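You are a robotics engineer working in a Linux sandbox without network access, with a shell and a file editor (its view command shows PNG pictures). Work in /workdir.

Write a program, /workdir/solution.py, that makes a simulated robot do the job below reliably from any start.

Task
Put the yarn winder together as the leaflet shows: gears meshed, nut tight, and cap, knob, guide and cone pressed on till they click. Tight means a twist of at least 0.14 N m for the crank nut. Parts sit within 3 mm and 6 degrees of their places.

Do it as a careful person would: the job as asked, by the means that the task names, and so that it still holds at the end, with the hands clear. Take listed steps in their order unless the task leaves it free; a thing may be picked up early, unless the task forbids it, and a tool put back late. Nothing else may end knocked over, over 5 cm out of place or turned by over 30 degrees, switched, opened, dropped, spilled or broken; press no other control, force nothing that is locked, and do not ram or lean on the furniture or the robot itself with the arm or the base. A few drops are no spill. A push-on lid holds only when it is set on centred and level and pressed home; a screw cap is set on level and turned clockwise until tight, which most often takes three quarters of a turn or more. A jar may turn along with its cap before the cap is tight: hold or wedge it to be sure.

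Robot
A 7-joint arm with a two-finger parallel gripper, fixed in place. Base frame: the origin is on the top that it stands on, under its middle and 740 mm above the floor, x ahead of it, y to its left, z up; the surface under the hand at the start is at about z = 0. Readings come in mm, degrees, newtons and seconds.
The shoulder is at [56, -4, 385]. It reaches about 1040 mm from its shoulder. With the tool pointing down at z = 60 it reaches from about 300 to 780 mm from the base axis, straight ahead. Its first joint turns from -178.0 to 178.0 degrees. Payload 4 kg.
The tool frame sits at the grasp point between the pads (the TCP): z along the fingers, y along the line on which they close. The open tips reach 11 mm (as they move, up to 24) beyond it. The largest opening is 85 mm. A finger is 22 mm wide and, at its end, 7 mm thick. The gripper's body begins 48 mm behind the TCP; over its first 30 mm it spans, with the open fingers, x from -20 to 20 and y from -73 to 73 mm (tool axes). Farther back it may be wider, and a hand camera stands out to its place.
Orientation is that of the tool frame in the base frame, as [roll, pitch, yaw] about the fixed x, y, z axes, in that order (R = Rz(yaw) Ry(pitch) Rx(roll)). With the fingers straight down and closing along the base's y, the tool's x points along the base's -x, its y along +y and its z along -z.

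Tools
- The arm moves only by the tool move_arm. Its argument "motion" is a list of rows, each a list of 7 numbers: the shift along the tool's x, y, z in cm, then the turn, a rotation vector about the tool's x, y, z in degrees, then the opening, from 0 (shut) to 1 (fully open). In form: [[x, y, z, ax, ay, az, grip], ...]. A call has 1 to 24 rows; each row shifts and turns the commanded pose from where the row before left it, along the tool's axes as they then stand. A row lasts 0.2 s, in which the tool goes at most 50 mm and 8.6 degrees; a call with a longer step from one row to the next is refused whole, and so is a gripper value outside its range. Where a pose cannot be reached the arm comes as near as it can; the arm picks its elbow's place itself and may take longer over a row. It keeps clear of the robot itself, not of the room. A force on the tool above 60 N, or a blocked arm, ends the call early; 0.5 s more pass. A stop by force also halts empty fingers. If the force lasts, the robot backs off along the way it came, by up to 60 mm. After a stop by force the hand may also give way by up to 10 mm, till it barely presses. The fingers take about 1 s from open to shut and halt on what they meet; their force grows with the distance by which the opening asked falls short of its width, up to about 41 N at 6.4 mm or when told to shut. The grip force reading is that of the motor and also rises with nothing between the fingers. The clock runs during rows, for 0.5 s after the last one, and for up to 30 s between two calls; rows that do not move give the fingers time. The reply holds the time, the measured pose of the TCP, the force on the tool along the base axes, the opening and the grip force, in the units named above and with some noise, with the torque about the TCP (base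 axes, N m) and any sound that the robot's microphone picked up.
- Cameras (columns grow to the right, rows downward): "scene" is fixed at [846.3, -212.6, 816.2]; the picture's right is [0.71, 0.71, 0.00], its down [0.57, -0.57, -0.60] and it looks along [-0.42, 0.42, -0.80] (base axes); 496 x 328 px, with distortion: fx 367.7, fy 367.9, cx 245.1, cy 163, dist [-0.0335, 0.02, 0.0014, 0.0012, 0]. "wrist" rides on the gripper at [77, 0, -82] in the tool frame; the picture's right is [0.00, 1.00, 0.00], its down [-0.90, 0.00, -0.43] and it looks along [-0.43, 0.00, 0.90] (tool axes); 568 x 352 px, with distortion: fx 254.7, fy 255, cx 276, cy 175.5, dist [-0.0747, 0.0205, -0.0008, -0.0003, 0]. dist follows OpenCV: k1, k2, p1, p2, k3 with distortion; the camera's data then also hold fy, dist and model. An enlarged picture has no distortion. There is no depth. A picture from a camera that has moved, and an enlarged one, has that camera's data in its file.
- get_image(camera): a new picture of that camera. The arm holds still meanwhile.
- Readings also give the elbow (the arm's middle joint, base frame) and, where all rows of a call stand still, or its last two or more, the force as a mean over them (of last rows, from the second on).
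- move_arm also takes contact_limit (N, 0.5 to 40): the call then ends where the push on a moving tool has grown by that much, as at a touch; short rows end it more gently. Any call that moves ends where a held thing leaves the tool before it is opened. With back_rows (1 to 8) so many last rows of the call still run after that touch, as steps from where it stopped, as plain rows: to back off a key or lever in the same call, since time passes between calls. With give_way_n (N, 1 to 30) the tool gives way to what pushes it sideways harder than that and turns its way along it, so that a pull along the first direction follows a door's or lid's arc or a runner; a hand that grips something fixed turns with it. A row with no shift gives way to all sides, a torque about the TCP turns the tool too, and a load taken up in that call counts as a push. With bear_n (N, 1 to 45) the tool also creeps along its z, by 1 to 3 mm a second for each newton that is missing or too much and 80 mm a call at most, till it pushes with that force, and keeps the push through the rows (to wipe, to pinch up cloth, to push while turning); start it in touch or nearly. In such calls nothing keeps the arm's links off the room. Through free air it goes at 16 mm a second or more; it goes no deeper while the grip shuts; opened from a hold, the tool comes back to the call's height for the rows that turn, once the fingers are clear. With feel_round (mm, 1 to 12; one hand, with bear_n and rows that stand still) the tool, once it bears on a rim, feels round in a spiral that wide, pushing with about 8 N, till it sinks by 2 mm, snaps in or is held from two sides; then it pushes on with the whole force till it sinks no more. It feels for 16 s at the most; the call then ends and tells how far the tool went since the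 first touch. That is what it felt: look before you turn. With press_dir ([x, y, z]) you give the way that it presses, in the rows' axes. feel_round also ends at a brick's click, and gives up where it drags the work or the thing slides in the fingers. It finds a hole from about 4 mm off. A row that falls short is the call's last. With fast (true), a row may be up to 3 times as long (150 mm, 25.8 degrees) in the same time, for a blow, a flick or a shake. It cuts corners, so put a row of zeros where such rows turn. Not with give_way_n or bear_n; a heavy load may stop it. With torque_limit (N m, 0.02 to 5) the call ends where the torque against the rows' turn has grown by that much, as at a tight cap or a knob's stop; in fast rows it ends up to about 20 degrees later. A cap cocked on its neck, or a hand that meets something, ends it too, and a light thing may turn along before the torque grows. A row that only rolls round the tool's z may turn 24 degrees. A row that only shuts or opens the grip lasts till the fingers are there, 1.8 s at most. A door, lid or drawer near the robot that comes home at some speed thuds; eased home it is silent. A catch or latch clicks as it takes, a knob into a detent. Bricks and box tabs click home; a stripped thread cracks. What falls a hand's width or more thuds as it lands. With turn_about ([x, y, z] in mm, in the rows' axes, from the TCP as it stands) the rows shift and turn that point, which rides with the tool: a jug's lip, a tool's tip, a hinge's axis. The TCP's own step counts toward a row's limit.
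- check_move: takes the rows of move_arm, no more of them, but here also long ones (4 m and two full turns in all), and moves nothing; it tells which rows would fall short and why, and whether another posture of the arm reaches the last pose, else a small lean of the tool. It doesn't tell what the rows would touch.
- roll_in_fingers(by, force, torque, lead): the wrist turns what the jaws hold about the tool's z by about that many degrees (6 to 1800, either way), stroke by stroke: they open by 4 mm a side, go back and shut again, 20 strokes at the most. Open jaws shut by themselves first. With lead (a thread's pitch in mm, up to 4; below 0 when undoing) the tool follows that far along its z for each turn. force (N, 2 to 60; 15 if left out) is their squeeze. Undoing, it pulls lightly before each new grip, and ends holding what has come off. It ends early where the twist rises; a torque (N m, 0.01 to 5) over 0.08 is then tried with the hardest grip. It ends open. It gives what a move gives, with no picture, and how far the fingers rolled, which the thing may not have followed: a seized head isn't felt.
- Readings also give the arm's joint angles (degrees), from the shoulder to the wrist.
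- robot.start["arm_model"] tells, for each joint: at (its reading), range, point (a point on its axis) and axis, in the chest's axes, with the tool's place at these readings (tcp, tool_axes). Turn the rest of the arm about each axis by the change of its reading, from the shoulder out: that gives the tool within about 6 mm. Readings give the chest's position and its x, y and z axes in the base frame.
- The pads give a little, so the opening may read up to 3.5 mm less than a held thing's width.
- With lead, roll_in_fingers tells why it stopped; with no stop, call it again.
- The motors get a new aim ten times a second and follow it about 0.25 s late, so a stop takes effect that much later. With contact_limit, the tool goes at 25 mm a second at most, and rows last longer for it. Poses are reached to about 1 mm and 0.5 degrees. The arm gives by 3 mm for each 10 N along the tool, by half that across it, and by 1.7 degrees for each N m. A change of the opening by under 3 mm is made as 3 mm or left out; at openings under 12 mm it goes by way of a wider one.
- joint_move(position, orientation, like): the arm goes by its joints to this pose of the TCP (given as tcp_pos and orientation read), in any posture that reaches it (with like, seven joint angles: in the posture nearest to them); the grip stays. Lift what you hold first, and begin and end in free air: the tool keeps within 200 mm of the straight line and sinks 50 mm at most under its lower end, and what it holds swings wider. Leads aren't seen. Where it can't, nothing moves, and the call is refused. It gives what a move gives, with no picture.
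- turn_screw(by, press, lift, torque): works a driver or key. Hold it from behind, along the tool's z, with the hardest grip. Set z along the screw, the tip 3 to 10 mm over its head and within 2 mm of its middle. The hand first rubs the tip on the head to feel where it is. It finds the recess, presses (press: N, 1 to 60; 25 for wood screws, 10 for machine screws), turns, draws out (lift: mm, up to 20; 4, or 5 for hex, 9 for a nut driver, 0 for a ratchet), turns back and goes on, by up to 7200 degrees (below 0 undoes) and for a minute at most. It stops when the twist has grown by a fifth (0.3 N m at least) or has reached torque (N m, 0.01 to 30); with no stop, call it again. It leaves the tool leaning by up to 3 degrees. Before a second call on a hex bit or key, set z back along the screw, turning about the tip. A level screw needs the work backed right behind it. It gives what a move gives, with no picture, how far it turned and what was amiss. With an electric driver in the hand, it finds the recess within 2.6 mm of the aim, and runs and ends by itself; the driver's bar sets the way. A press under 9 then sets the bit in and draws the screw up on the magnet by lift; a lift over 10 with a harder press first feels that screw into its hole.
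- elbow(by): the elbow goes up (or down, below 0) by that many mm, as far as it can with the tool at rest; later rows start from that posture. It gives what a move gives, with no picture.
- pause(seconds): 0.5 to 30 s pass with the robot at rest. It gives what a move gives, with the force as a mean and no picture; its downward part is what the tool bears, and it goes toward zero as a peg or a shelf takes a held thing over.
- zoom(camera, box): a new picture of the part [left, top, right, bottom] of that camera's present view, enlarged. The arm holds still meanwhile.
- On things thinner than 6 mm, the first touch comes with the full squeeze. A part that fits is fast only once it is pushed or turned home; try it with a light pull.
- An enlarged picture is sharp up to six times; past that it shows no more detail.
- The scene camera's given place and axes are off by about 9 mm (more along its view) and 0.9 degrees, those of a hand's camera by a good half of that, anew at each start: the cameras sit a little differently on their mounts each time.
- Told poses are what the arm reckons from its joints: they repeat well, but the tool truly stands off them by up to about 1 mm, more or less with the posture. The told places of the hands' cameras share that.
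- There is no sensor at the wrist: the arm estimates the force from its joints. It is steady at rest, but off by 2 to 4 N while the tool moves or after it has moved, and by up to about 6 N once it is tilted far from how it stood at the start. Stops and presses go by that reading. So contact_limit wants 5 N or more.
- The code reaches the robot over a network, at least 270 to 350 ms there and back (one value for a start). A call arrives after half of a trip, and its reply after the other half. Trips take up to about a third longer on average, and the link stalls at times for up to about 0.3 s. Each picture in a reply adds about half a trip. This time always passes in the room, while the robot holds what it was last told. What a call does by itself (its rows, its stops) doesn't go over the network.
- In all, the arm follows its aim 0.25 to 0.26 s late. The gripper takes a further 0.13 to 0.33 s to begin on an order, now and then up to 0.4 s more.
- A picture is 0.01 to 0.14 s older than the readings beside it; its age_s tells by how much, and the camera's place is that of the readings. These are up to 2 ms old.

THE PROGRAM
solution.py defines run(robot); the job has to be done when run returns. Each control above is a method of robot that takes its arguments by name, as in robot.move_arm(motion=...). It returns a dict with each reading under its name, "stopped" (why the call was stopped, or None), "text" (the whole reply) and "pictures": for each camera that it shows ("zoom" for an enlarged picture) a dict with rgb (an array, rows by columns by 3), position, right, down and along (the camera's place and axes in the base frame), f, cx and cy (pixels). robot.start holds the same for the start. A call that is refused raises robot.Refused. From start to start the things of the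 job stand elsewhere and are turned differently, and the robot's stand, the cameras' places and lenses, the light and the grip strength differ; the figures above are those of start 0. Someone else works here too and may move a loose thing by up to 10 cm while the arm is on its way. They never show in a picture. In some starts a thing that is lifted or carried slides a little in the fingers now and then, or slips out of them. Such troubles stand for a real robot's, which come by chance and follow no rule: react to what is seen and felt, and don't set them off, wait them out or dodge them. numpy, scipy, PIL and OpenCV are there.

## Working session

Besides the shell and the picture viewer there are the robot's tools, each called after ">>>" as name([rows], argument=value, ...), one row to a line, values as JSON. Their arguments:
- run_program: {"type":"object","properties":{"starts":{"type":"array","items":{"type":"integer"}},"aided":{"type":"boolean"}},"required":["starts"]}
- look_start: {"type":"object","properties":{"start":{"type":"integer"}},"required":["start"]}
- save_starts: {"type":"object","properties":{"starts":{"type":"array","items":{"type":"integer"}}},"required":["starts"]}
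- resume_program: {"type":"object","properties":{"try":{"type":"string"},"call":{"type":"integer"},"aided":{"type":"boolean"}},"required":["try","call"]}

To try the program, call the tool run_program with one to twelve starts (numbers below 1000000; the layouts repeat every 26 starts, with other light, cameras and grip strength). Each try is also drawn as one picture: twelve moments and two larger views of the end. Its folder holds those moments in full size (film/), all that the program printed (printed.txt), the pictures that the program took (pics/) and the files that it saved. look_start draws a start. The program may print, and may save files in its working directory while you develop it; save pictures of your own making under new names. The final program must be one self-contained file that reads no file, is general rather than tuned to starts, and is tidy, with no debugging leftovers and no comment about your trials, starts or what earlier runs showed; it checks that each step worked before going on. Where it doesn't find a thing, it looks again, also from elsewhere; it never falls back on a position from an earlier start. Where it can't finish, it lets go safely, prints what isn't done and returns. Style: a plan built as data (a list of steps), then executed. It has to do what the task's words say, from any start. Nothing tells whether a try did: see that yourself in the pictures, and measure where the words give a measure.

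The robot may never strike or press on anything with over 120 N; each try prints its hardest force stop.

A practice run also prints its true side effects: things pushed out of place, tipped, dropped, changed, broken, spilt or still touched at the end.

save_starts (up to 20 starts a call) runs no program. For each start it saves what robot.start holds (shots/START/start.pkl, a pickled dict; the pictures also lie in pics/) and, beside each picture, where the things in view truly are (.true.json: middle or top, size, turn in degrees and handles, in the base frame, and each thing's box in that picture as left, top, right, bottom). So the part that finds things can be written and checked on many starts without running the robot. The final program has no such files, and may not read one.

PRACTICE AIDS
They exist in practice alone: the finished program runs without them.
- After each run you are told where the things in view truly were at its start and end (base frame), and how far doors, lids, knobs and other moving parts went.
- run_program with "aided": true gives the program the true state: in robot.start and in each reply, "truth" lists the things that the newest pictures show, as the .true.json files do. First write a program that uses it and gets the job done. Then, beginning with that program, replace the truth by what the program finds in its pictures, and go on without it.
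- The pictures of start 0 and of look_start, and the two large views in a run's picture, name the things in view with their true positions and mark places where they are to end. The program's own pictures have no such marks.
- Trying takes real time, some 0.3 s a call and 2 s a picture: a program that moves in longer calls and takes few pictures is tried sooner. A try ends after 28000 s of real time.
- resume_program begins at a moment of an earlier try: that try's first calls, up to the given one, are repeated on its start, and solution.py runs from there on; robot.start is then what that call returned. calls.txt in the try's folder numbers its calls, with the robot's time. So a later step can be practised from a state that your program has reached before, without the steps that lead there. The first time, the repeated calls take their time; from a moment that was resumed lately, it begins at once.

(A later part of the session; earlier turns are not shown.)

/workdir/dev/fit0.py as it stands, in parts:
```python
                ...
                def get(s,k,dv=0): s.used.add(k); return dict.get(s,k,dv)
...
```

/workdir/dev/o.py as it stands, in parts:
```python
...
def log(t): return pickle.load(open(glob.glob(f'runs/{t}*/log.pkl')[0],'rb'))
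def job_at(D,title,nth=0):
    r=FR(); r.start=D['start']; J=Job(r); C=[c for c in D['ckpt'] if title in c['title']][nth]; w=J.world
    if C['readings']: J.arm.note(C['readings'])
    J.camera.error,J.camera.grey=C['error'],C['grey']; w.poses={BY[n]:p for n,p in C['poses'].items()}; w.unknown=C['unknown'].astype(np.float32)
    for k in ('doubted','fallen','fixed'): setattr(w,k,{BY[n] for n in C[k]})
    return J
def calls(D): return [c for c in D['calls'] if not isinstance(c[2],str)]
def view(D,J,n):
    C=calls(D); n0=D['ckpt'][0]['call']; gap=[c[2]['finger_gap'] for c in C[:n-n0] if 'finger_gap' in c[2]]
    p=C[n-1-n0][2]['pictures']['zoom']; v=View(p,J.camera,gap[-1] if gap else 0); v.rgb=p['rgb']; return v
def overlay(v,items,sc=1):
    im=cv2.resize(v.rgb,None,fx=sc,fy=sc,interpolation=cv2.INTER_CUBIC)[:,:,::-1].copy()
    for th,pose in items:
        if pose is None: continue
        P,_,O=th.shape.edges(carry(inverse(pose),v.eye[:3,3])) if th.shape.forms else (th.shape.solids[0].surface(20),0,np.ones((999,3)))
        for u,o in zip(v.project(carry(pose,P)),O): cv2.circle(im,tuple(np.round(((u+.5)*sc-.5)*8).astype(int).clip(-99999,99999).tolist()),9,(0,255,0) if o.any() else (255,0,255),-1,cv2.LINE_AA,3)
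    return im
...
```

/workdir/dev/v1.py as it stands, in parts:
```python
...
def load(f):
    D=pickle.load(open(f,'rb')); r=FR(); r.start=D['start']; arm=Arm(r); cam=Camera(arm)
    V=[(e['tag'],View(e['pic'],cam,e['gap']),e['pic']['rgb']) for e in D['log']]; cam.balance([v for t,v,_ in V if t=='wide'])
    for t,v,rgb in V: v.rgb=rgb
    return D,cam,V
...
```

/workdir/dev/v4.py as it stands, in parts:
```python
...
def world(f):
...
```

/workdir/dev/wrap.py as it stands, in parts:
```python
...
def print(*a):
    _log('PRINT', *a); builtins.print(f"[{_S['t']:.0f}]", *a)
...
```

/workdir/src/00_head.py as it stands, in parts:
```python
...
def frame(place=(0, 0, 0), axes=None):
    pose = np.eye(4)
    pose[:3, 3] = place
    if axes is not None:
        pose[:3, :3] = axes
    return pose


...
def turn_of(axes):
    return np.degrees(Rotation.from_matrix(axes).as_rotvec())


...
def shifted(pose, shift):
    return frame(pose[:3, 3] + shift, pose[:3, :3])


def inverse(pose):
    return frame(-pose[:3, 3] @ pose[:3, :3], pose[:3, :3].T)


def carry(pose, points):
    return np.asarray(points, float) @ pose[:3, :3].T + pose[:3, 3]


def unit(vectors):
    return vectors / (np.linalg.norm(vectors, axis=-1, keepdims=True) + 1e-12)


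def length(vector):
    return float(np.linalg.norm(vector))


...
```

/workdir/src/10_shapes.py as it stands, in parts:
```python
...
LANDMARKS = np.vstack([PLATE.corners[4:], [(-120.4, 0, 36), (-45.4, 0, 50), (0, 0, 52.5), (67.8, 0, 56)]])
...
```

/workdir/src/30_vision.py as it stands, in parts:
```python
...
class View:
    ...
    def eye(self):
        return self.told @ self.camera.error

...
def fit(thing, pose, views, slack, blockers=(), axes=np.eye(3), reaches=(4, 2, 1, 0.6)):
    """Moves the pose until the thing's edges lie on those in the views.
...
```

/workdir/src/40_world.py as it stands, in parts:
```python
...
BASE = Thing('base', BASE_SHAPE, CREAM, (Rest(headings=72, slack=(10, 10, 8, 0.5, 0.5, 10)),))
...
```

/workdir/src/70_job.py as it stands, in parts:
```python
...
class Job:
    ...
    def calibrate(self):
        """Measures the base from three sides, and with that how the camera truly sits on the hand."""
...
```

```bash
cd /workdir && cat dev/wrap.py dev/build.sh dev/ed.py dev/d6.py dev/v6.py dev/o.py
```

```text
# ---- dev wrapper: logging only
import pickle, time, traceback
np.set_printoptions(suppress=True, linewidth=200, precision=1)
_S = dict(t=0.0, n=0, truth={}, calls=[], fits=[], cpu=time.process_time())
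_KNOWN = ('time_s', 'tcp_pos', 'orientation', 'force:', 'torque', 'finger_gap', 'grip_force', 'joint angles', 'elbow', 'joints allow', 'chest', 'mean')
import builtins
_LINES = []
def _log(*a):
    _LINES.append(' '.join([f"[{_S['t']:6.1f} #{_S['n']}]", *map(str, a)]))
def print(*a):
    _log('PRINT', *a); builtins.print(f"[{_S['t']:.0f}]", *a)
def _wrap(cls, name, before=None, after=None):
    old = getattr(cls, name)
    def new(self, *a, **k):
        if before: before(self, *a, **k)
        r = old(self, *a, **k)
        if after: after(self, r, *a, **k)
        return r
    setattr(cls, name, new)
def _call(self, r, control, **k):
    _S['n'] += 1
    _S['t'] = r.get('time_s', _S['t'])
    for t in r.get('truth', None) or []: _S['truth'][t['name']] = t
    _S['calls'].append((control, k, {a: b for a, b in r.items()}))
    if control != 'zoom':
        extra = [l[:110] for l in r['text'].split('\n') if not l.startswith(_KNOWN)]
        opts = {a: b for a, b in k.items() if a not in ('motion', 'position', 'orientation', 'like', 'press_dir')}
        _log('   ', control[:5], len(k.get('motion', [])), opts or '', self.pose[:3, 3], f'tilt {angle_between(self.pose[:3, 2], -UP):.0f}', 'F', self.force, 'g', self.gap,
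             self.joints.round().astype(int) if control[0] == 'j' else '', extra or '')
_wrap(Arm, 'call', after=_call)
_old_call = Arm.call
def _call2(self, control, **k):
    try: return _old_call(self, control, **k)
    except Setback as e:
        _S['calls'].append((control, k, str(e))); _log('REFUSED', e); raise
Arm.call = _call2
def _desc(thing, find):
    if find.pose is None: return 'none'
    m = carry(find.pose, thing.shape.middle); t = _S['truth'].get(thing.name)
    return f"s={find.score:.2f} sup={find.support:.0f} at {m} tilt {angle_between(find.pose[:3, 2], UP):.1f} " + (f"err {m - t['centre']} ttilt {t['tilt']}" if t else '')
def _rec(self, r, view, thing, point):
    _log('recognise', thing.name, np.array(point), _desc(thing, r)); _S['fits'].append((view.n, thing.name, r.pose, r.score, view.camera.error))
_wrap(World, 'recognise', after=_rec)
def _mea(self, r, thing, pose, slack):
    d = carry(r.pose, thing.shape.middle) - carry(pose, thing.shape.middle)
    _log('measure', thing.name, _desc(thing, r), 'moved', d.round(2).tolist(), turn_of(r.pose[:3, :3] @ pose[:3, :3].T))
    _S['fits'].append((_S['n'], thing.name, r.pose, r.score, self.camera.error))
_wrap(World, 'measure', after=_mea)
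def _held(self, r, thing, pose, axes):
    _S['fits'].append((_S['n'], thing.name, r, 0, self.camera.error))
    t = [t for t in _S['calls'][-1][2].get('truth', None) or [] if t['name'] == thing.name]
    m = carry(pose, thing.shape.middle)
    _log('INHAND', thing.name, 'moved', (carry(r, thing.shape.middle) - m) @ axes, turn_of(r[:3, :3] @ pose[:3, :3].T) @ axes, *(('true-pred', (t[0]['centre'] - m) @ axes, 'tilt', t[0]['tilt']) if t else ()), 'pred', round(angle_between(pose[:3, 2], UP)), 'grip', _S['last']['grip_force'])
_wrap(World, 'held_pose', after=_held)
_wrap(Camera, 'take', after=lambda s, v, c: setattr(v, 'n', _S['n']))
_wrap(Camera, 'calibrate', after=lambda s, r, m, k: _log('calib', s.error[:3, 3], turn_of(s.error[:3, :3]).round(2).tolist(), 'base', r[0][:3, 3], round(heading(r[0][:3, 0]), 2), round(r[1], 2)))
_wrap(Hand, 'take', before=lambda s, p: _log('TAKE', p.part.name, f'cost {p.cost:.0f} width {p.width} tilts {angle_between((s.world.poses[p.part] @ p.hold)[:3, 2], -UP):.0f} {angle_between((p.target @ p.hold)[:3, 2], -UP):.0f} to', p.target[:3, 3], 'hold', p.hold[:3, 3]))
_wrap(Hand, 'inspect', before=lambda s, t: _log('inspect', t.name))
_wrap(Hand, 'look_anew', before=lambda s, t, p, d: _log('look for', t.name, p, d))
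_wrap(Hand, 'let_go', before=lambda s, i: _log('let go at', s.load_pose[:3, 3], 'in base', carry(inverse(s.world.poses[BASE]), s.load_pose[:3, 3])))
_wrap(Job, 'height_seen', after=lambda s, r, seat: _log('SEEN', seat.part.name, round(r, 1), _S['truth'].get(seat.part.name, {}).get('centre')))
_wrap(Job, 'thread', after=lambda s, r, seat, t: _log('threaded', round(s.height(seat), 1), 'off', (s.hand.load_pose - t)[:2, 3]))
_wrap(Job, 'attempt', before=lambda s, st: _log('=====', st.title, f"cpu {time.process_time() - _S['cpu']:.0f}"))
_BY = {t.name: t for t in (*LOOSE, BASE, LEAFLET)}
_S['ckpt'] = []
def _ckpt(job, step):
    w = job.world; nm = lambda c: [t.name for t in c]
    _S['ckpt'].append(dict(title=step.title, call=_S['n'], poses={t.name: p.copy() for t, p in w.poses.items()}, unknown=w.unknown.astype(np.float16), doubted=nm(w.doubted), fallen=nm(w.fallen), fixed=nm(w.fixed),
        last={t.name: p for t, p in w.last_known.items()}, error=job.camera.error, grey=job.camera.grey, opening=job.arm.opening, aim=job.arm.aim,
        cam={k: getattr(job.camera, k) for k in ('place', 'lens', 'distortion', 'size')}, readings={k: v for k, v in _S.get('last', {}).items() if k != 'pictures'}))
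_wrap(Job, 'attempt', before=_ckpt)
_LIMIT = 1400
def _guard(self, control, **k):
    if _S['t'] - _S.setdefault('t_step', 0) > 330 or _S['t'] > _LIMIT: raise RuntimeError('dev time limit')
_wrap(Arm, 'call', before=_guard)
_wrap(Job, 'attempt', before=lambda s, st: _S.update(t_step=_S['t'] or _S['start'].get('time_s', 0)))
def _keep(self, r): _S['last'] = r
_wrap(Arm, 'note', before=_keep)
def _restore(robot, C):
    global PLAN
    def cam_init(self, arm):
        self.arm = arm; self.error = C['error']; self.grey = C['grey']; self.__dict__.update(C['cam'])
    Camera.__init__ = cam_init
    old_arm = Arm.__init__
    def arm_init(self, robot):
        self.robot = robot; self.clicks = 0; self.note(C['readings']); self.opening = C['opening']; self.aim = C.get('aim', self.pose)
    Arm.__init__ = arm_init
    def job_init(job, r, robot):
        w = job.world; w.poses = {_BY[n]: p for n, p in C['poses'].items()}; w.unknown = C['unknown'].astype(np.float32)
        for k in ('doubted', 'fallen', 'fixed'): setattr(w, k, {_BY[n] for n in C[k]})
        w.last_known = {_BY[n]: p for n, p in C['last'].items()}
    _wrap(Job, '__init__', after=job_init)
    PLAN = PLAN[[s.title for s in PLAN].index(C['title']):]
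    _S['n'] = C['call']
_RESUME = None
_STOP = None
_run = run
def run(robot):
    _S['start'] = dict(robot.start)
    global PLAN
    if _RESUME:
        import base64, zlib
        _restore(robot, pickle.loads(zlib.decompress(base64.b64decode(_RESUME))))
    if _STOP: PLAN = PLAN[:[_STOP in s.title for s in PLAN].index(True) + 1]
    try: _run(robot)
    except Exception: print(traceback.format_exc())
    _log('END', f"cpu {time.process_time() - _S['cpu']:.0f}")
    builtins.print('END', round(_S['t']))
    open('log.txt', 'w').write('\n'.join(_LINES) + '\n')
    pickle.dump(_S, open('log.pkl', 'wb'))
#!/bin/sh
# build.sh [final]
cd /workdir; cat src/*.py > solution.py
[ "$1" = final ] || cat dev/wrap.py >> solution.py
python3 -m py_compile solution.py && python3 -c "import solution" && wc -l solution.py
M={'H':'src/00_head.py','S':'src/10_shapes.py','A':'src/20_arm.py','V':'src/30_vision.py','W':'src/40_world.py','P':'src/50_plan.py','N':'src/60_hand.py','J':'src/70_job.py','D':'dev/wrap.py'}
def sub(fn,old,new,cnt=1):
    fn=M.get(fn,fn)
    s=open(fn).read(); assert old in s,(fn,old); assert cnt!=1 or s.count(old)==1,('ambiguous',fn,old); open(fn,'w').write(s.replace(old,new) if cnt!=1 else s.replace(old,new,1))
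def between(fn,a,b,new):
    fn=M.get(fn,fn)
    s=open(fn).read(); assert s.count(a)==1,(a,s.count(a)); i=s.index(a); j=s.index(b,i+1) if b else len(s); open(fn,'w').write(s[:i]+new+s[j:])
exec(open('dev/o.py').read())
D=log('023_start8'); J=job_at(D,'cone'); H=J.hand; J.arm.aim=J.arm.pose; print(J.arm.joints,J.arm.pose[:3,3])
def travel(goal,opening=0):
    global G; G=goal
H.travel=travel; H.look_anew(CONE,J.world.middle(CONE),NEAR); print(G,joints_for(G))
room=J.world.room(); cloud=np.vstack(hand_clouds(45))
S=stepping_stones(poses_at(J.arm.joints)[0],cloud,room); T=stepping_stones(G,cloud,room); print(len(S),len(T)); print(S.round())
for s in S:
    P=poses_at(sweep(J.arm.joints,s)); print(room.clears(P,cloud,16,14).mean().round(2),P[:,2,2].max().round(2),end=' | ')
pts=carry(J.arm.pose,cloud)
im=hmap(room); 
for p in pts[::5]: cv2.circle(im,(int(799-((p[1]-CORNER[1])/2-160)),int(739-((p[0]-CORNER[0])/2-50))),1,(255,255,255))
cv2.imwrite('out/a.png',im)
# offline planner check with the real Job logic, real routes and stubbed robot; optional random falls
import sys; sys.path.insert(0,'dev')
from v4 import *
import v1
exec(open('src/60_hand.py').read()+open('src/70_job.py').read(),v1.__dict__); from v1 import *
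def rig(f):
    D,cam,W=world(f); r=FR(); r.start=D['start']; J=Job(r); J.world=J.hand.world=W; H=J.hand; A=J.arm
    A.joints=np.array([30,30,0,90,0,60,0.]); A.pose=A.aim=poses_at(A.joints)[0]; J.stat=dict(t=0,n=0,rows=0,top=0,cpu=0); J.out=[]
    def swing(pose,joints): J.stat['t']+=1.5+np.abs(joints-A.joints).max()/19; J.stat['n']+=1; A.pose=A.aim=pose; A.joints=joints; return False
    def go(*poses):
        J.stat['rows']=max(J.stat['rows'],length((poses[-1]-A.pose)[:3,3])); A.pose=A.aim=poses[-1]; A.joints=joints_for(A.pose)[0]; return False
    A.swing,A.go=swing,go; A.text=''; A.gap=99
    old=H.travel
    def travel(*a):
        t=time.time()
        try: old(*a)
        finally: J.stat['cpu']=max(J.stat['cpu'],time.time()-t)
    H.travel=travel
    H.inspect=lambda t:H.look_anew(t,W.middle(t),NEAR)
    def take(p):
        J.out.append(f"{p.part.name.split()[-1][:4]}:{'R' if p.target[2,3]<10 or p.target[2,2]<.9 else ''}{p.cost:.0f}({tl(W.poses[p.part]@p.hold)},{tl(p.target@p.hold)}{'E' if p.width==40 else ''})")
        g=W.poses[p.part]@p.hold; H.travel(g@frame(-UP*STANDOFF)); A.pose=A.aim=shifted(g,UP*24); A.joints=joints_for(A.pose)[0]; H.load=p; del W.poses[p.part]
    def put(t,h=22):
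        H.travel(shifted(t,UP*h)@H.load.hold); W.poses[H.load.part]=t; A.pose=A.aim=t@H.load.hold@frame(-UP*STANDOFF); A.joints=joints_for(A.pose)[0]; H.load=None
    H.take=take; H.put_down=put
    return J
def mount(J,seat):
    J.clear_base(seat.part); T=J.choose_transfer(seat); J.hand.take(T); J.hand.put_down(T.target,seat.entry+HOVER)
def one(f):
    J=rig(f); W=J.world; t0=time.time()
    for st in PLAN:
        if st.action is not Job.mount: continue
        seat=st.arguments[0]; th=seat.part
        if th in W.poses:
            try: mount(J,seat)
            except Setback as e: J.out.append(f'FAIL[{e}]'); W.poses[th]=J.home(seat); J.hand.load=None
        else: W.poses[th]=J.home(seat)
        W.fixed.add(th)
    s=J.stat
    return f"{f[14:16]} {' '.join(o for o in J.out if not o.endswith('(0,0)'))} | t{s['t']:.0f} n{s['n']} rows{s['rows']:.0f} cpu{s['cpu']:.1f} {time.time()-t0:.0f}s"
if __name__=='__main__':
    from multiprocessing import Pool
    fs=[f for f in FILES if len(sys.argv)<2 or f[14:16] in sys.argv[1:]]
    with Pool(2) as p:
        for s in p.imap(one,fs): print(s,flush=True)
# offline access to a run's log
import sys,pickle,glob,time; sys.path.insert(0,'dev')
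exec(''.join(open(f).read() for f in sorted(glob.glob('src/*.py'))))
from fit0 import grid as mont
np.set_printoptions(precision=2,suppress=True,linewidth=200)
BY={t.name:t for t in (*LOOSE,BASE,LEAFLET)}
class FR:
    class Refused(Exception): pass
def log(t): return pickle.load(open(glob.glob(f'runs/{t}*/log.pkl')[0],'rb'))
def job_at(D,title,nth=0):
    r=FR(); r.start=D['start']; J=Job(r); C=[c for c in D['ckpt'] if title in c['title']][nth]; w=J.world
    if C['readings']: J.arm.note(C['readings'])
    J.camera.error,J.camera.grey=C['error'],C['grey']; w.poses={BY[n]:p for n,p in C['poses'].items()}; w.unknown=C['unknown'].astype(np.float32)
    for k in ('doubted','fallen','fixed'): setattr(w,k,{BY[n] for n in C[k]})
    return J
def calls(D): return [c for c in D['calls'] if not isinstance(c[2],str)]
def view(D,J,n):
    C=calls(D); n0=D['ckpt'][0]['call']; gap=[c[2]['finger_gap'] for c in C[:n-n0] if 'finger_gap' in c[2]]
    p=C[n-1-n0][2]['pictures']['zoom']; v=View(p,J.camera,gap[-1] if gap else 0); v.rgb=p['rgb']; return v
def overlay(v,items,sc=1):
    im=cv2.resize(v.rgb,None,fx=sc,fy=sc,interpolation=cv2.INTER_CUBIC)[:,:,::-1].copy()
    for th,pose in items:
        if pose is None: continue
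        P,_,O=th.shape.edges(carry(inverse(pose),v.eye[:3,3])) if th.shape.forms else (th.shape.solids[0].surface(20),0,np.ones((999,3)))
        for u,o in zip(v.project(carry(pose,P)),O): cv2.circle(im,tuple(np.round(((u+.5)*sc-.5)*8).astype(int).clip(-99999,99999).tolist()),9,(0,255,0) if o.any() else (255,0,255),-1,cv2.LINE_AA,3)
    return im
def hmap(room):
    h=room.heights; return cv2.applyColorMap(np.uint8(np.clip(np.where(h<0,0,np.sqrt(np.maximum(h,0))*8+30),0,255)),cv2.COLORMAP_TURBO)[50:790,160:960][::-1,::-1].copy()
def fits(D,lo=0,hi=1e9,name='',cols=5,out='out/a.png',size=300):
    J=job_at(D,'',-1); ims=[]
    for n,nm,pose,score,err in D['fits']:
        if lo<=n<=hi and name in nm:
            J.camera.error=err; im=overlay(view(D,J,n),[(BY[nm],pose)]); im=cv2.resize(im[:,im.shape[1]//2-im.shape[0]//2:][:,:im.shape[0]],(size,size),interpolation=cv2.INTER_AREA)
            cv2.putText(im,f'{n} {nm.split()[-1]} {score:.2f}',(4,size-8),0,.55,(0,255,255),2); ims.append(im)
    mont(ims,cols,out); print(len(ims))
```

```bash
cd /workdir && cat dev/d5.py && OMP_NUM_THREADS=1 python3 dev/d5.py 023 | tail -30
```

```text
exec(open('dev/o.py').read())
for f in sorted(glob.glob(f'runs/{sys.argv[1]}_*/log.pkl')):
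    D=pickle.load(open(f,'rb')); prev=None
    for i,(c,k,r) in enumerate(calls(D)):
        if 'joint angles' not in r: continue
        if prev and c!='joint_move' and abs(r['joint angles'][2])>abs(prev['joint angles'][2])+10 and (c!='roll_in_fingers' or abs(r['joint angles'][2])>50): print(f[9:17],i+1,c[:4],np.round(prev['joint angles']),np.round(r['joint angles']),np.round(r['elbow']),round(length(np.array(r['tcp_pos'])-prev['tcp_pos'])))
        prev=r
start21/ 165 move [  4.  43.  12. 128. -38.  12. -33.] [ 12.  35.  22. 128. -32.  23. -38.] [299.  43. 728.] 55
start7/l 174 move [  6.  43.  13. 129. -40.  11. -42.] [ 15.  35.  25. 129. -33.  22. -48.] [295.  58. 729.] 55
start8/l 276 move [108.  61.  -4. 128.  78.  55. 167.] [ 67.  58. -70. 129.  70. 110. 176.] [209. 320. 614.] 164
```

```bash
cd /workdir && cat > dev/d7.py <<'EOF'
exec(open('dev/o.py').read())
for f in sorted(glob.glob(f'runs/{sys.argv[1]}_*/log.pkl')):
    D=pickle.load(open(f,'rb')); prev=None; n=0
    for i,(c,k,r) in enumerate(calls(D)):
        if 'joint angles' not in r: continue
        if prev and abs(r['joint angles'][2])>45 and abs(prev['joint angles'][2])<=45 or (prev and c=='joint_move' and np.abs(np.array(r['joint angles'])-k['like']).max()>15): print(f[9:17],i+1,c[:4],np.round(prev['joint angles']),np.round(r['joint angles']),np.round(k.get('like',0)),np.round(r['elbow']),round(length(np.array(r['tcp_pos'])-prev['tcp_pos'])))
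        prev=r
EOF
OMP_NUM_THREADS=1 python3 dev/d7.py 023 | tail -30
```

```text
start21/ 229 join [ 28.  40.   0. 118.  -0.  22. -44.] [ 12.  37.   0. 126.  -2.  17. -20.] [ -5.  34.   0. 134.   0.  12.   5.] [311.  47. 719.] 108
start8/l 276 move [108.  61.  -4. 128.  78.  55. 167.] [ 67.  58. -70. 129.  70. 110. 176.] 0 [209. 320. 614.] 164
```

```bash
cd /workdir && cat > /tmp/q.py <<'EOF'
exec(open('dev/o.py').read())
for s in ('023_start6','023_start16'):
    D=log(s); print(D['start']['joint angles'],D['start']['elbow'],D['start']['tcp_pos'])
    for i,(c,k,r) in enumerate(calls(D)[:8]):
        if 'joint angles' in r: print(i,c,r['joint angles'],r['elbow'],r['tcp_pos'])
EOF
OMP_NUM_THREADS=1 python3 /tmp/q.py; grep -n "calib" runs/023_start12/log.txt
```

```text
[-53.1, 52.0, -100.7, 97.6, 50.8, 93.6, 130.3] [246.1, -270.0, 649.1] [446.7, -28.4, 364.2]
0 move_arm [-53.3, 49.4, -102.6, 92.9, 48.3, 97.4, 132.6] [237.9, -261.0, 663.0] [446.4, -28.4, 400.5]
1 joint_move [-52.6, 35.6, -68.8, 89.1, 32.4, 95.4, 141.9] [197.9, -197.1, 730.1] [401.3, -111.8, 375.7]
2 joint_move [-51.0, 21.4, -33.6, 85.0, 15.8, 93.4, 151.3] [150.1, -120.9, 778.0] [357.3, -197.3, 412.6]
3 joint_move [-50.4, 7.7, -0.3, 80.9, 0.1, 91.5, 160.0] [91.9, -47.1, 801.9] [298.3, -283.4, 500.2]
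5 joint_move [-26.2, 7.5, -1.2, 81.1, 0.3, 91.2, 159.7] [106.9, -29.1, 801.8] [395.4, -156.5, 499.9]
6 joint_move [-2.3, 7.8, -2.7, 80.8, 0.5, 91.6, 159.7] [115.9, -8.0, 801.9] [429.5, 0.6, 500.0]
[-34.0, 32.0, -71.9, 96.0, 31.4, 75.3, 136.2] [235.0, -130.1, 745.0] [452.0, 84.9, 359.1]
0 move_arm [-35.3, 29.6, -74.1, 90.9, 28.8, 81.1, 138.8] [218.9, -125.0, 753.9] [451.2, 85.1, 400.2]
1 joint_move [6.9, 18.7, -37.6, 86.0, 14.7, 86.2, 149.3] [190.9, 8.9, 785.0] [389.8, 193.8, 420.1]
2 joint_move [47.7, 7.8, -2.5, 80.6, 0.4, 91.7, 159.6] [102.1, 38.7, 802.0] [297.7, 283.3, 500.7]
4 joint_move [2.8, 7.6, 3.8, 81.1, -0.8, 91.4, 161.3] [116.1, -3.1, 802.1] [430.4, -0.6, 500.0]
6 joint_move [-23.0, 7.7, 2.9, 81.0, -0.5, 91.5, 161.2] [110.1, -26.9, 801.9] [395.0, -157.2, 499.6]
7 joint_move [-49.0, 7.6, 1.5, 81.0, -0.2, 91.4, 160.6] [92.9, -46.1, 802.0] [297.8, -283.7, 499.9]
14:[  14.6 #9] ===== calibrate the camera cpu 4
27:[  54.3 #30] calib [ 1.5 -0.5  5.1] [-0.46, 0.15, 0.25] base [575.9 244.6  -0.3] -0.2 1.75
28:[  54.3 #30] calib [ 0.9 -0.5  5.1] [-0.47, 0.31, -0.0] base [575.9 244.7  -0.3] 0.1 1.6
29:[  54.3 #30] calib [ 0.8 -0.6  5.2] [-0.48, 0.33, -0.06] base [575.9 244.7  -0.3] 0.16 1.63
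30:[  54.3 #30] calib [ 0.8 -0.6  5.3] [-0.49, 0.34, -0.07] base [575.9 244.7  -0.3] 0.18 1.63
31:[  54.3 #30] PRINT calibrate the camera: the views of the base disagree
42:[  87.4 #49] calib [ 1.5 -0.3  5.1] [-0.45, 0.14, 0.25] base [576.  244.7  -0.2] -0.21 1.75
43:[  87.4 #49] calib [ 1.1 -0.2  4.8] [-0.43, 0.27, 0.01] base [575.9 244.7  -0.2] 0.06 1.41
44:[  87.4 #49] calib [1.  0.1 4.5] [-0.36, 0.31, 0.0] base [575.7 244.7  -0.2] 0.05 1.06
45:[  87.4 #49] calib [1.  0.8 3.5] [-0.21, 0.29, 0.07] base [575.3 244.5  -0.2] -0.06 0.42
```

```bash
cd /workdir && sed -n 14,46p runs/023_start12/log.txt | cut -c1-200; grep -h "calib \[" runs/023_*/log.txt | awk '{printf "%s ", $NF} NR%4==0{print ""}'
```

```text
[  14.6 #9] ===== calibrate the camera cpu 4
[  22.3 #10]     joint 0  [450.5 -78.8 352.2] tilt 0 F [-1.   1.4 -0.5] g 0.0 [-12  15  -1  99   1  66 146] 
[  25.1 #11]     joint 0  [387.7 169.1 221.9] tilt 0 F [-0.6  1.6  2.8] g 0.0 [ 27  23   0 116   0  40 132] 
[  26.9 #12]     joint 0  [521.7 238.3 202.1] tilt 15 F [-2.  -0.7  2.1] g 0.0 [ 33  34   2 103  12  31 118] 
[  28.2 #13]     move_ 2  [521.4 238.2 202.5] tilt 15 F [-2.  -0.6  2.3] g 0.0  
[  28.2 #14] recognise base [560.6 240.6  28. ] s=0.56 sup=188 at [560.6 243.   28. ] tilt 0.4 
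[  36.7 #18]     joint 0  [578.5 235.  194.1] tilt 4 F [-1.1  0.4  1.5] g 0.0 [28 47  2 76  3 58 60] 
[  40.7 #19]     joint 0  [600.1 237.8 202.4] tilt 15 F [-1.1  0.5  2.9] g 0.0 [21 60  0 47 -5 87  0] 
[  42.0 #20]     move_ 2  [599.9 238.  202.3] tilt 15 F [-1.   0.3  3.2] g 0.0  
[  42.0 #21] recognise base [560.6 240.6  28. ] s=0.58 sup=198 at [569.3 248.4  32.3] tilt 0.4 
[  53.1 #25]     joint 0  [562.8 201.1 202.5] tilt 15 F [-0.5  1.5  1.4] g 0.0 [  15   41    2   89  -22   49 -109] 
[  54.3 #26]     move_ 2  [562.9 201.1 202.3] tilt 15 F [-0.2  1.3  1.4] g 0.0  
[  54.3 #27] recognise base [560.6 240.6  28. ] s=0.57 sup=187 at [566.4 239.9  28.7] tilt 0.1 
[  54.3 #30] calib [ 1.5 -0.5  5.1] [-0.46, 0.15, 0.25] base [575.9 244.6  -0.3] -0.2 1.75
[  54.3 #30] calib [ 0.9 -0.5  5.1] [-0.47, 0.31, -0.0] base [575.9 244.7  -0.3] 0.1 1.6
[  54.3 #30] calib [ 0.8 -0.6  5.2] [-0.48, 0.33, -0.06] base [575.9 244.7  -0.3] 0.16 1.63
[  54.3 #30] calib [ 0.8 -0.6  5.3] [-0.49, 0.34, -0.07] base [575.9 244.7  -0.3] 0.18 1.63
[  54.3 #30] PRINT calibrate the camera: the views of the base disagree
[  62.2 #31]     joint 0  [562.9 201.1 202.4] tilt 15 F [-0.3  1.4  1.3] g 0.0 [  15   41    2   89  -22   49 -109] 
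[  63.4 #32]     move_ 2  [562.9 201.1 202.4] tilt 15 F [-0.3  1.4  1.4] g 0.0  
[  63.4 #33] recognise base [560.6 240.6  28. ] s=0.58 sup=188 at [566.4 239.9  28.5] tilt 0.2 
[  73.3 #37]     joint 0  [599.9 238.1 202.3] tilt 15 F [-2.5 -1.4  3.3] g 0.0 [20 60 -2 47 -4 87 -1] 
[  74.5 #38]     move_ 2  [600.  238.  202.4] tilt 15 F [-2.6 -1.5  3.1] g 0.0  
[  74.5 #39] recognise base [560.6 240.6  28. ] s=0.58 sup=195 at [569.6 248.6  32.3] tilt 0.4 
[  82.1 #43]     joint 0  [579.  234.1 194.4] tilt 4 F [0.1 0.3 1.2] g 0.0 [25 47 -2 75  7 59 56] 
[  86.2 #44]     joint 0  [521.2 238.4 202.3] tilt 15 F [-2.1 -0.9  0.4] g 0.0 [ 32  34   1 103  14  31 117] 
[  87.4 #45]     move_ 2  [521.2 238.3 202.1] tilt 15 F [-2.  -0.9  0.4] g 0.0  
[  87.4 #46] recognise base [560.6 240.6  28. ] s=0.57 sup=191 at [560.6 243.   28.1] tilt 0.7 
[  87.4 #49] calib [ 1.5 -0.3  5.1] [-0.45, 0.14, 0.25] base [576.  244.7  -0.2] -0.21 1.75
[  87.4 #49] calib [ 1.1 -0.2  4.8] [-0.43, 0.27, 0.01] base [575.9 244.7  -0.2] 0.06 1.41
[  87.4 #49] calib [1.  0.1 4.5] [-0.36, 0.31, 0.0] base [575.7 244.7  -0.2] 0.05 1.06
[  87.4 #49] calib [1.  0.8 3.5] [-0.21, 0.29, 0.07] base [575.3 244.5  -0.2] -0.06 0.42
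[  87.4 #49] ===== find the parts cpu 24
2.2 1.06 0.55 0.46 
1.75 1.6 1.63 1.63 
1.75 1.41 1.06 0.42 
2.03 1.16 0.53 0.51 
0.45 0.4 0.4 0.4 
2.04 1.31 0.83 0.31 
0.74 0.64 0.63 0.63 
1.88 0.45 0.42 0.4 
1.95 1.17 0.74 0.27 
0.52 0.48 0.48 0.48 
2.49 1.0 0.53 0.49 
0.5 0.34 0.3 0.28 
0.66 0.46 0.46 0.45 
```

```bash
cd /workdir && cat > dev/d8.py <<'EOF'
exec(open('dev/o.py').read())
def sides_of(D,J,n_lo,n_hi):
    out=[]
    for n,nm,pose,score,err in D['fits']:
        if nm=='base' and n_lo<n<n_hi: out.append(([view(D,J,n+k) for k in (1,2,3)],pose))
    return out
if __name__=='__main__':
    D=log('023_start12'); J=job_at(D,'find the parts'); good=J.camera.error; base=J.world.poses[BASE]; J.camera.error=frame()
    S=sides_of(D,J,9,31); ims=[]
    for views,pose in S:
        f=fit(BASE,pose,views,(10,10,10,1,1,3),reaches=(3,2,1,.6,.6))
        exp=views[1].told@inverse(views[1].told@good)@base
        print(f.score,carry(inverse(exp),f.pose[:3,3]),turn_of(exp[:3,:3].T@f.pose[:3,:3]), fit(BASE,exp,views,(10,10,10,1,1,3),reaches=(1,.6,.6)).score)
        ims+=[overlay(v,[(BASE,f.pose)]) for v in views]
    mont(ims,3,'out/a.png')
EOF
OMP_NUM_THREADS=1 python3 dev/d8.py
```

```text
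0.5268144635669059 [-0.24 -0.48 -0.01] [-0.69  0.01 -0.04] 0.5277548806294667
0.4819556436785511 [2.67 0.42 4.46] [ 0.16 -0.6   0.19] 0.5260843998094883
0.5521039803454166 [ 0.11  0.46 -0.94] [-0.   -0.15 -0.11] 0.5512164501341001
```

View /workdir/out/a.png

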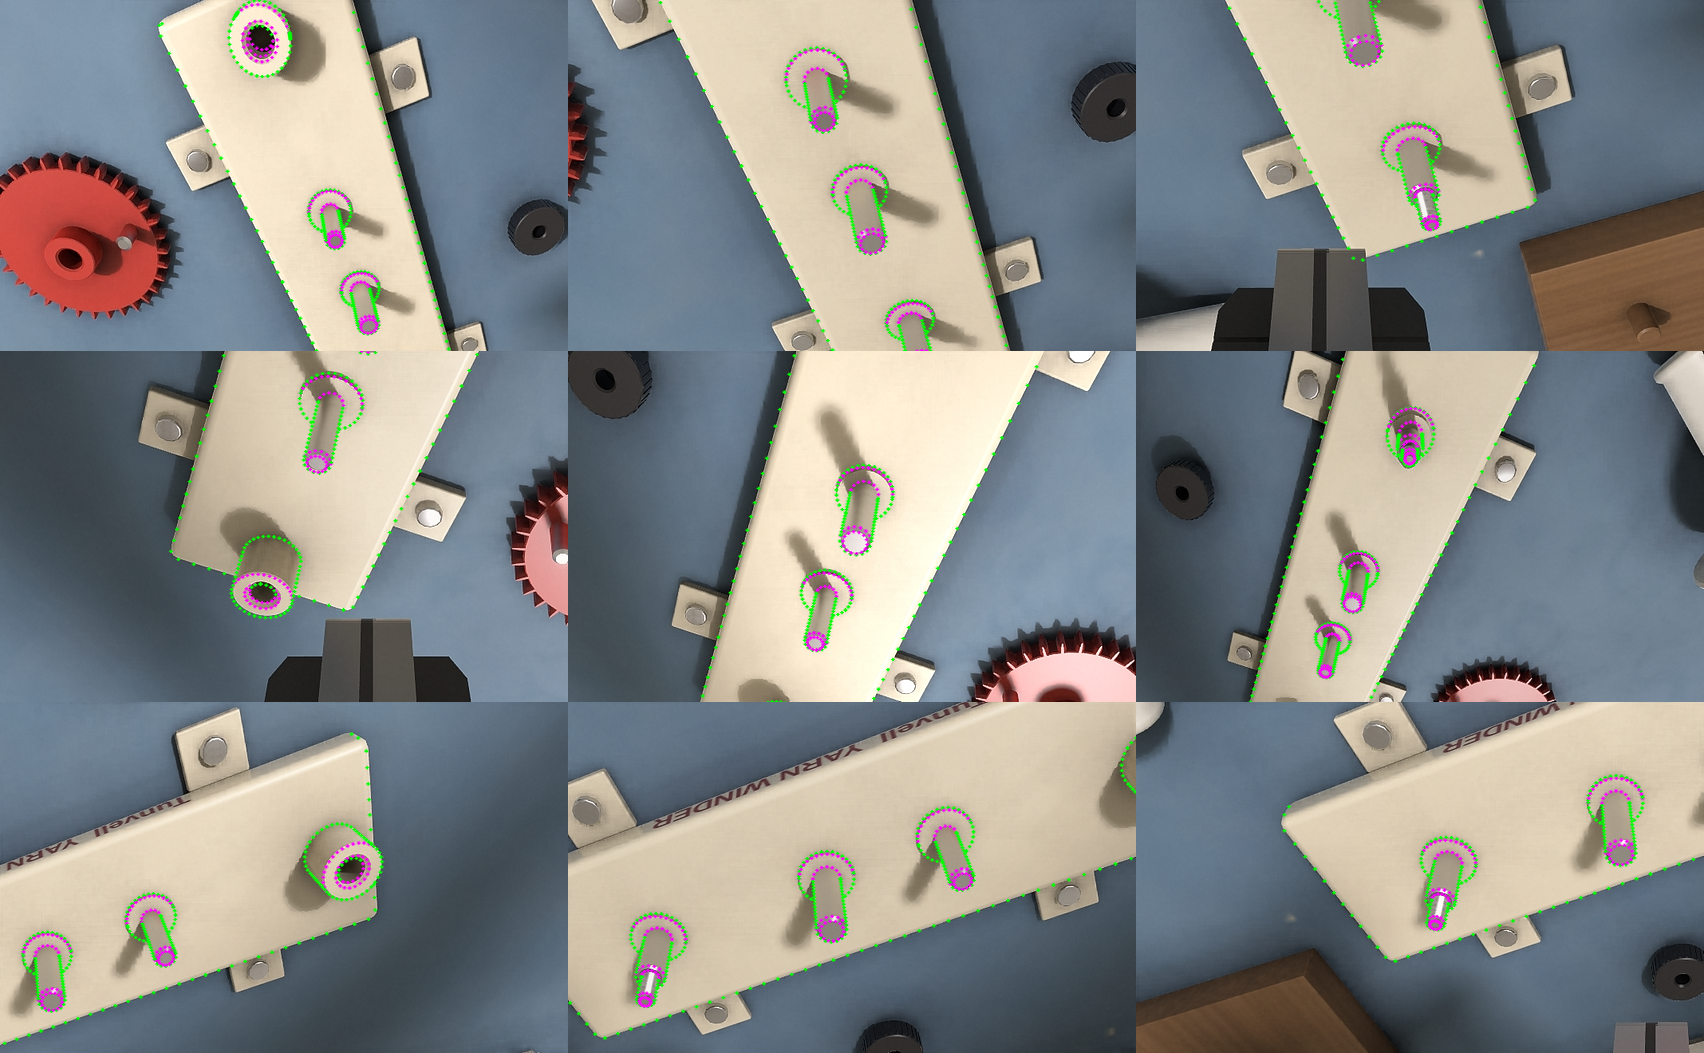

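```bash
cd /workdir && cat > dev/d9.py <<'EOF'
exec(open('dev/d8.py').read().split("if __name__")[0])
from multiprocessing import Pool
def depth_fit(pose,views,slack,steps,reaches):
    ray=unit(pose[:3,3]-views[1].eye[:3,3])
    return max((fit(BASE,shifted(pose,ray*d),views,slack,reaches=reaches) for d in steps),key=lambda f:f.support)
def one(f):
    D=pickle.load(open(f,'rb')); J=job_at(D,'find the parts'); good=J.camera.error; J.camera.error=frame(); t=time.time()
    lo=[c for c in D['ckpt'] if 'calib' in c['title']][0]['call']
    S=sides_of(D,J,lo,lo+40)[:3]
    S=[(v,depth_fit(p,v,(10,10,10,1,1,3),(-8,-4,0,4,8),(3,2,1,.6,.6)).pose) for v,p in S]; ms=[]
    for i in range(5):
        base,m=J.camera.calibrate([(v[1],p) for v,p in S],LANDMARKS); ms.append(round(m,2))
        S=[(v,fit(BASE,base,v,(1.5,1.5,1.5,.2,.2,.3),reaches=(2,1,.6,.6)).pose) for v,_ in S]
    e=inverse(good)@J.camera.error
    return f[5:16],ms,e[:3,3],turn_of(e[:3,:3]),round(time.time()-t,1)
with Pool(2) as p:
    for r in p.imap(one,sorted(glob.glob('runs/02[23]_*/log.pkl'))): print(*r)
EOF
OMP_NUM_THREADS=1 python3 dev/d9.py
```

```text
022_start0/ [np.float64(1.94), np.float64(1.3), np.float64(0.9), np.float64(0.52), np.float64(0.54)] [-0.98  0.54 -2.07] [-0.03  0.27 -0.37] 9.6
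022_start10 [np.float64(0.73), np.float64(0.34), np.float64(0.33), np.float64(0.32), np.float64(0.32)] [-0.    0.05 -0.  ] [ 0.01  0.   -0.  ] 9.2
022_start13 [np.float64(0.57), np.float64(0.54), np.float64(0.54), np.float64(0.54), np.float64(0.54)] [-0.   -0.04  0.02] [-0.01  0.    0.  ] 8.9
022_start14 [np.float64(2.09), np.float64(1.14), np.float64(0.63), np.float64(0.5), np.float64(0.49)] [-0.07  0.35 -0.12] [ 0.07  0.02 -0.05] 8.6
022_start2/ [np.float64(0.36), np.float64(0.31), np.float64(0.32), np.float64(0.32), np.float64(0.31)] [ 0.   -0.02  0.  ] [-0. -0.  0.] 8.9
022_start21 [np.float64(0.65), np.float64(0.55), np.float64(0.55), np.float64(0.55), np.float64(0.55)] [-0. -0. -0.] [-0.  0.  0.] 8.5
022_start23 [np.float64(2.06), np.float64(0.61), np.float64(0.27), np.float64(0.35), np.float64(0.37)] [-0.01  0.2  -0.05] [ 0.04  0.   -0.01] 7.1
022_start25 [np.float64(0.62), np.float64(0.48), np.float64(0.48), np.float64(0.48), np.float64(0.49)] [ 0.02  0.27 -0.01] [ 0.06  0.   -0.04] 7.7
022_start3/ [np.float64(2.0), np.float64(1.13), np.float64(0.29), np.float64(0.24), np.float64(0.23)] [ 0.02  0.06 -0.03] [ 0.01 -0.   -0.01] 8.3
022_start4/ [np.float64(0.73), np.float64(0.51), np.float64(0.46), np.float64(0.35), np.float64(0.33)] [0.19 0.01 0.01] [ 0.   -0.05  0.06] 8.4
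022_start7/ [np.float64(0.54), np.float64(0.42), np.float64(0.42), np.float64(0.42), np.float64(0.42)] [ 0.02  0.21 -0.06] [ 0.04 -0.   -0.  ] 8.3
022_start8/ [np.float64(0.41), np.float64(0.29), np.float64(0.29), np.float64(0.29), np.float64(0.29)] [-0.27 -0.3  -0.11] [-0.07  0.06 -0.02] 7.5
023_start11 [np.float64(2.19), np.float64(1.07), np.float64(0.57), np.float64(0.46), np.float64(0.42)] [-0.09  0.16 -0.09] [ 0.04  0.03 -0.06] 7.5
023_start12 [np.float64(0.82), np.float64(0.43), np.float64(0.4), np.float64(0.38), np.float64(0.38)] [-0.16  0.67 -0.34] [0.16 0.03 0.06] 8.3
023_start14 [np.float64(2.0), np.float64(1.08), np.float64(0.53), np.float64(0.51), np.float64(0.48)] [-0.02  0.19 -0.08] [ 0.04  0.01 -0.02] 7.8
023_start15 [np.float64(0.45), np.float64(0.4), np.float64(0.4), np.float64(0.4), np.float64(0.4)] [ 0.   -0.01 -0.01] [-0. -0.  0.] 7.5
023_start16 [np.float64(2.03), np.float64(1.31), np.float64(0.86), np.float64(0.32), np.float64(0.31)] [ 0.07  0.1  -0.13] [ 0.01 -0.01 -0.05] 8.6
023_start21 [np.float64(0.73), np.float64(0.64), np.float64(0.63), np.float64(0.63), np.float64(0.63)] [-0.01 -0.02  0.  ] [-0.  0. -0.] 9.9
023_start25 [np.float64(0.62), np.float64(0.4), np.float64(0.41), np.float64(0.41), np.float64(0.4)] [ 0.04  0.21 -0.05] [ 0.04 -0.   -0.03] 9.2
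023_start3/ [np.float64(1.95), np.float64(1.18), np.float64(0.67), np.float64(0.27), np.float64(0.25)] [ 0.06  0.07 -0.1 ] [ 0.01 -0.01 -0.04] 7.3
023_start6/ [np.float64(0.52), np.float64(0.48), np.float64(0.49), np.float64(0.48), np.float64(0.48)] [ 0.01 -0.03  0.  ] [-0.01 -0.    0.  ] 7.7
023_start7/ [np.float64(0.53), np.float64(0.49), np.float64(0.49), np.float64(0.49), np.float64(0.48)] [-0.02  0.28 -0.09] [0.06 0.   0.01] 7.9
023_start8/ [np.float64(0.52), np.float64(0.34), np.float64(0.3), np.float64(0.28), np.float64(0.27)] [ 0.03  0.04 -0.  ] [ 0.01 -0.01 -0.  ] 6.5
023_start9/ [np.float64(0.66), np.float64(0.46), np.float64(0.45), np.float64(0.44), np.float64(0.43)] [0.1 0.  0. ] [ 0.   -0.03  0.03] 6.6
```

```bash
cd /workdir && cat > /tmp/q.py <<'EOF'
exec(open('dev/d8.py').read().split("if __name__")[0])
ims=[]
for s in ('023_start3','023_start11','023_start16'):
    D=log(s); J=job_at(D,'find the parts'); good=J.camera.error; base=J.world.poses[BASE]; J.camera.error=frame()
    for views,pose in sides_of(D,J,9,31):
        f=fit(BASE,pose,views,(10,10,10,1,1,3),reaches=(3,2,1,.6,.6))
        exp=views[1].told@inverse(views[1].told@good)@base
        d=carry(inverse(exp),f.pose[:3,3])
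        print(round(f.score,2),round(f.support),carry(inverse(exp),pose[:3,3]),d,turn_of(exp[:3,:3].T@f.pose[:3,:3]), fit(BASE,exp,views,(10,10,10,1,1,3),reaches=(1,.6,.6)).support)
        if length(d)>2.5: ims+=[overlay(v,[(BASE,f.pose)]) for v in views]
mont(ims,3,'out/a.png')
EOF
OMP_NUM_THREADS=1 python3 /tmp/q.py
```

```text
0.48 238 [-0.16 -0.06 -1.17] [-3.47 -0.23  5.13] [-0.06  1.09  0.01] 221.21558725138698
0.56 327 [1.13 0.81 1.33] [-0.06 -0.21 -0.25] [-0.24  0.03 -0.01] 328.0164332503058
0.51 302 [ 0.17 -0.53  0.27] [-0.06  0.11 -0.06] [-0.05 -0.11 -0.03] 302.0910531816111
0.41 169 [-0.29 -0.67 -0.24] [-4.03 -0.01  6.34] [ 0.01  1.15 -0.16] 153.1203891199926
0.39 149 [0.19 0.55 1.75] [-0.25 -0.31  0.36] [-0.5   0.16 -0.04] 150.2240649047551
0.45 245 [ 0.18 -0.4   1.22] [-0.13  0.24  0.56] [ 0.12 -0.13 -0.03] 246.10021559855744
0.46 220 [-3.69 -0.22  3.69] [-3.94 -0.15  5.66] [-0.06  1.41 -0.05] 206.07170496387488
0.53 287 [1.4  0.97 1.66] [-0.03 -0.18  0.12] [-0.34  0.16  0.01] 286.5293760351735
0.48 278 [ 0.06 -0.47  0.53] [-0.12  0.16  0.09] [ 0.12  0.02 -0.04] 277.99614341157826
```

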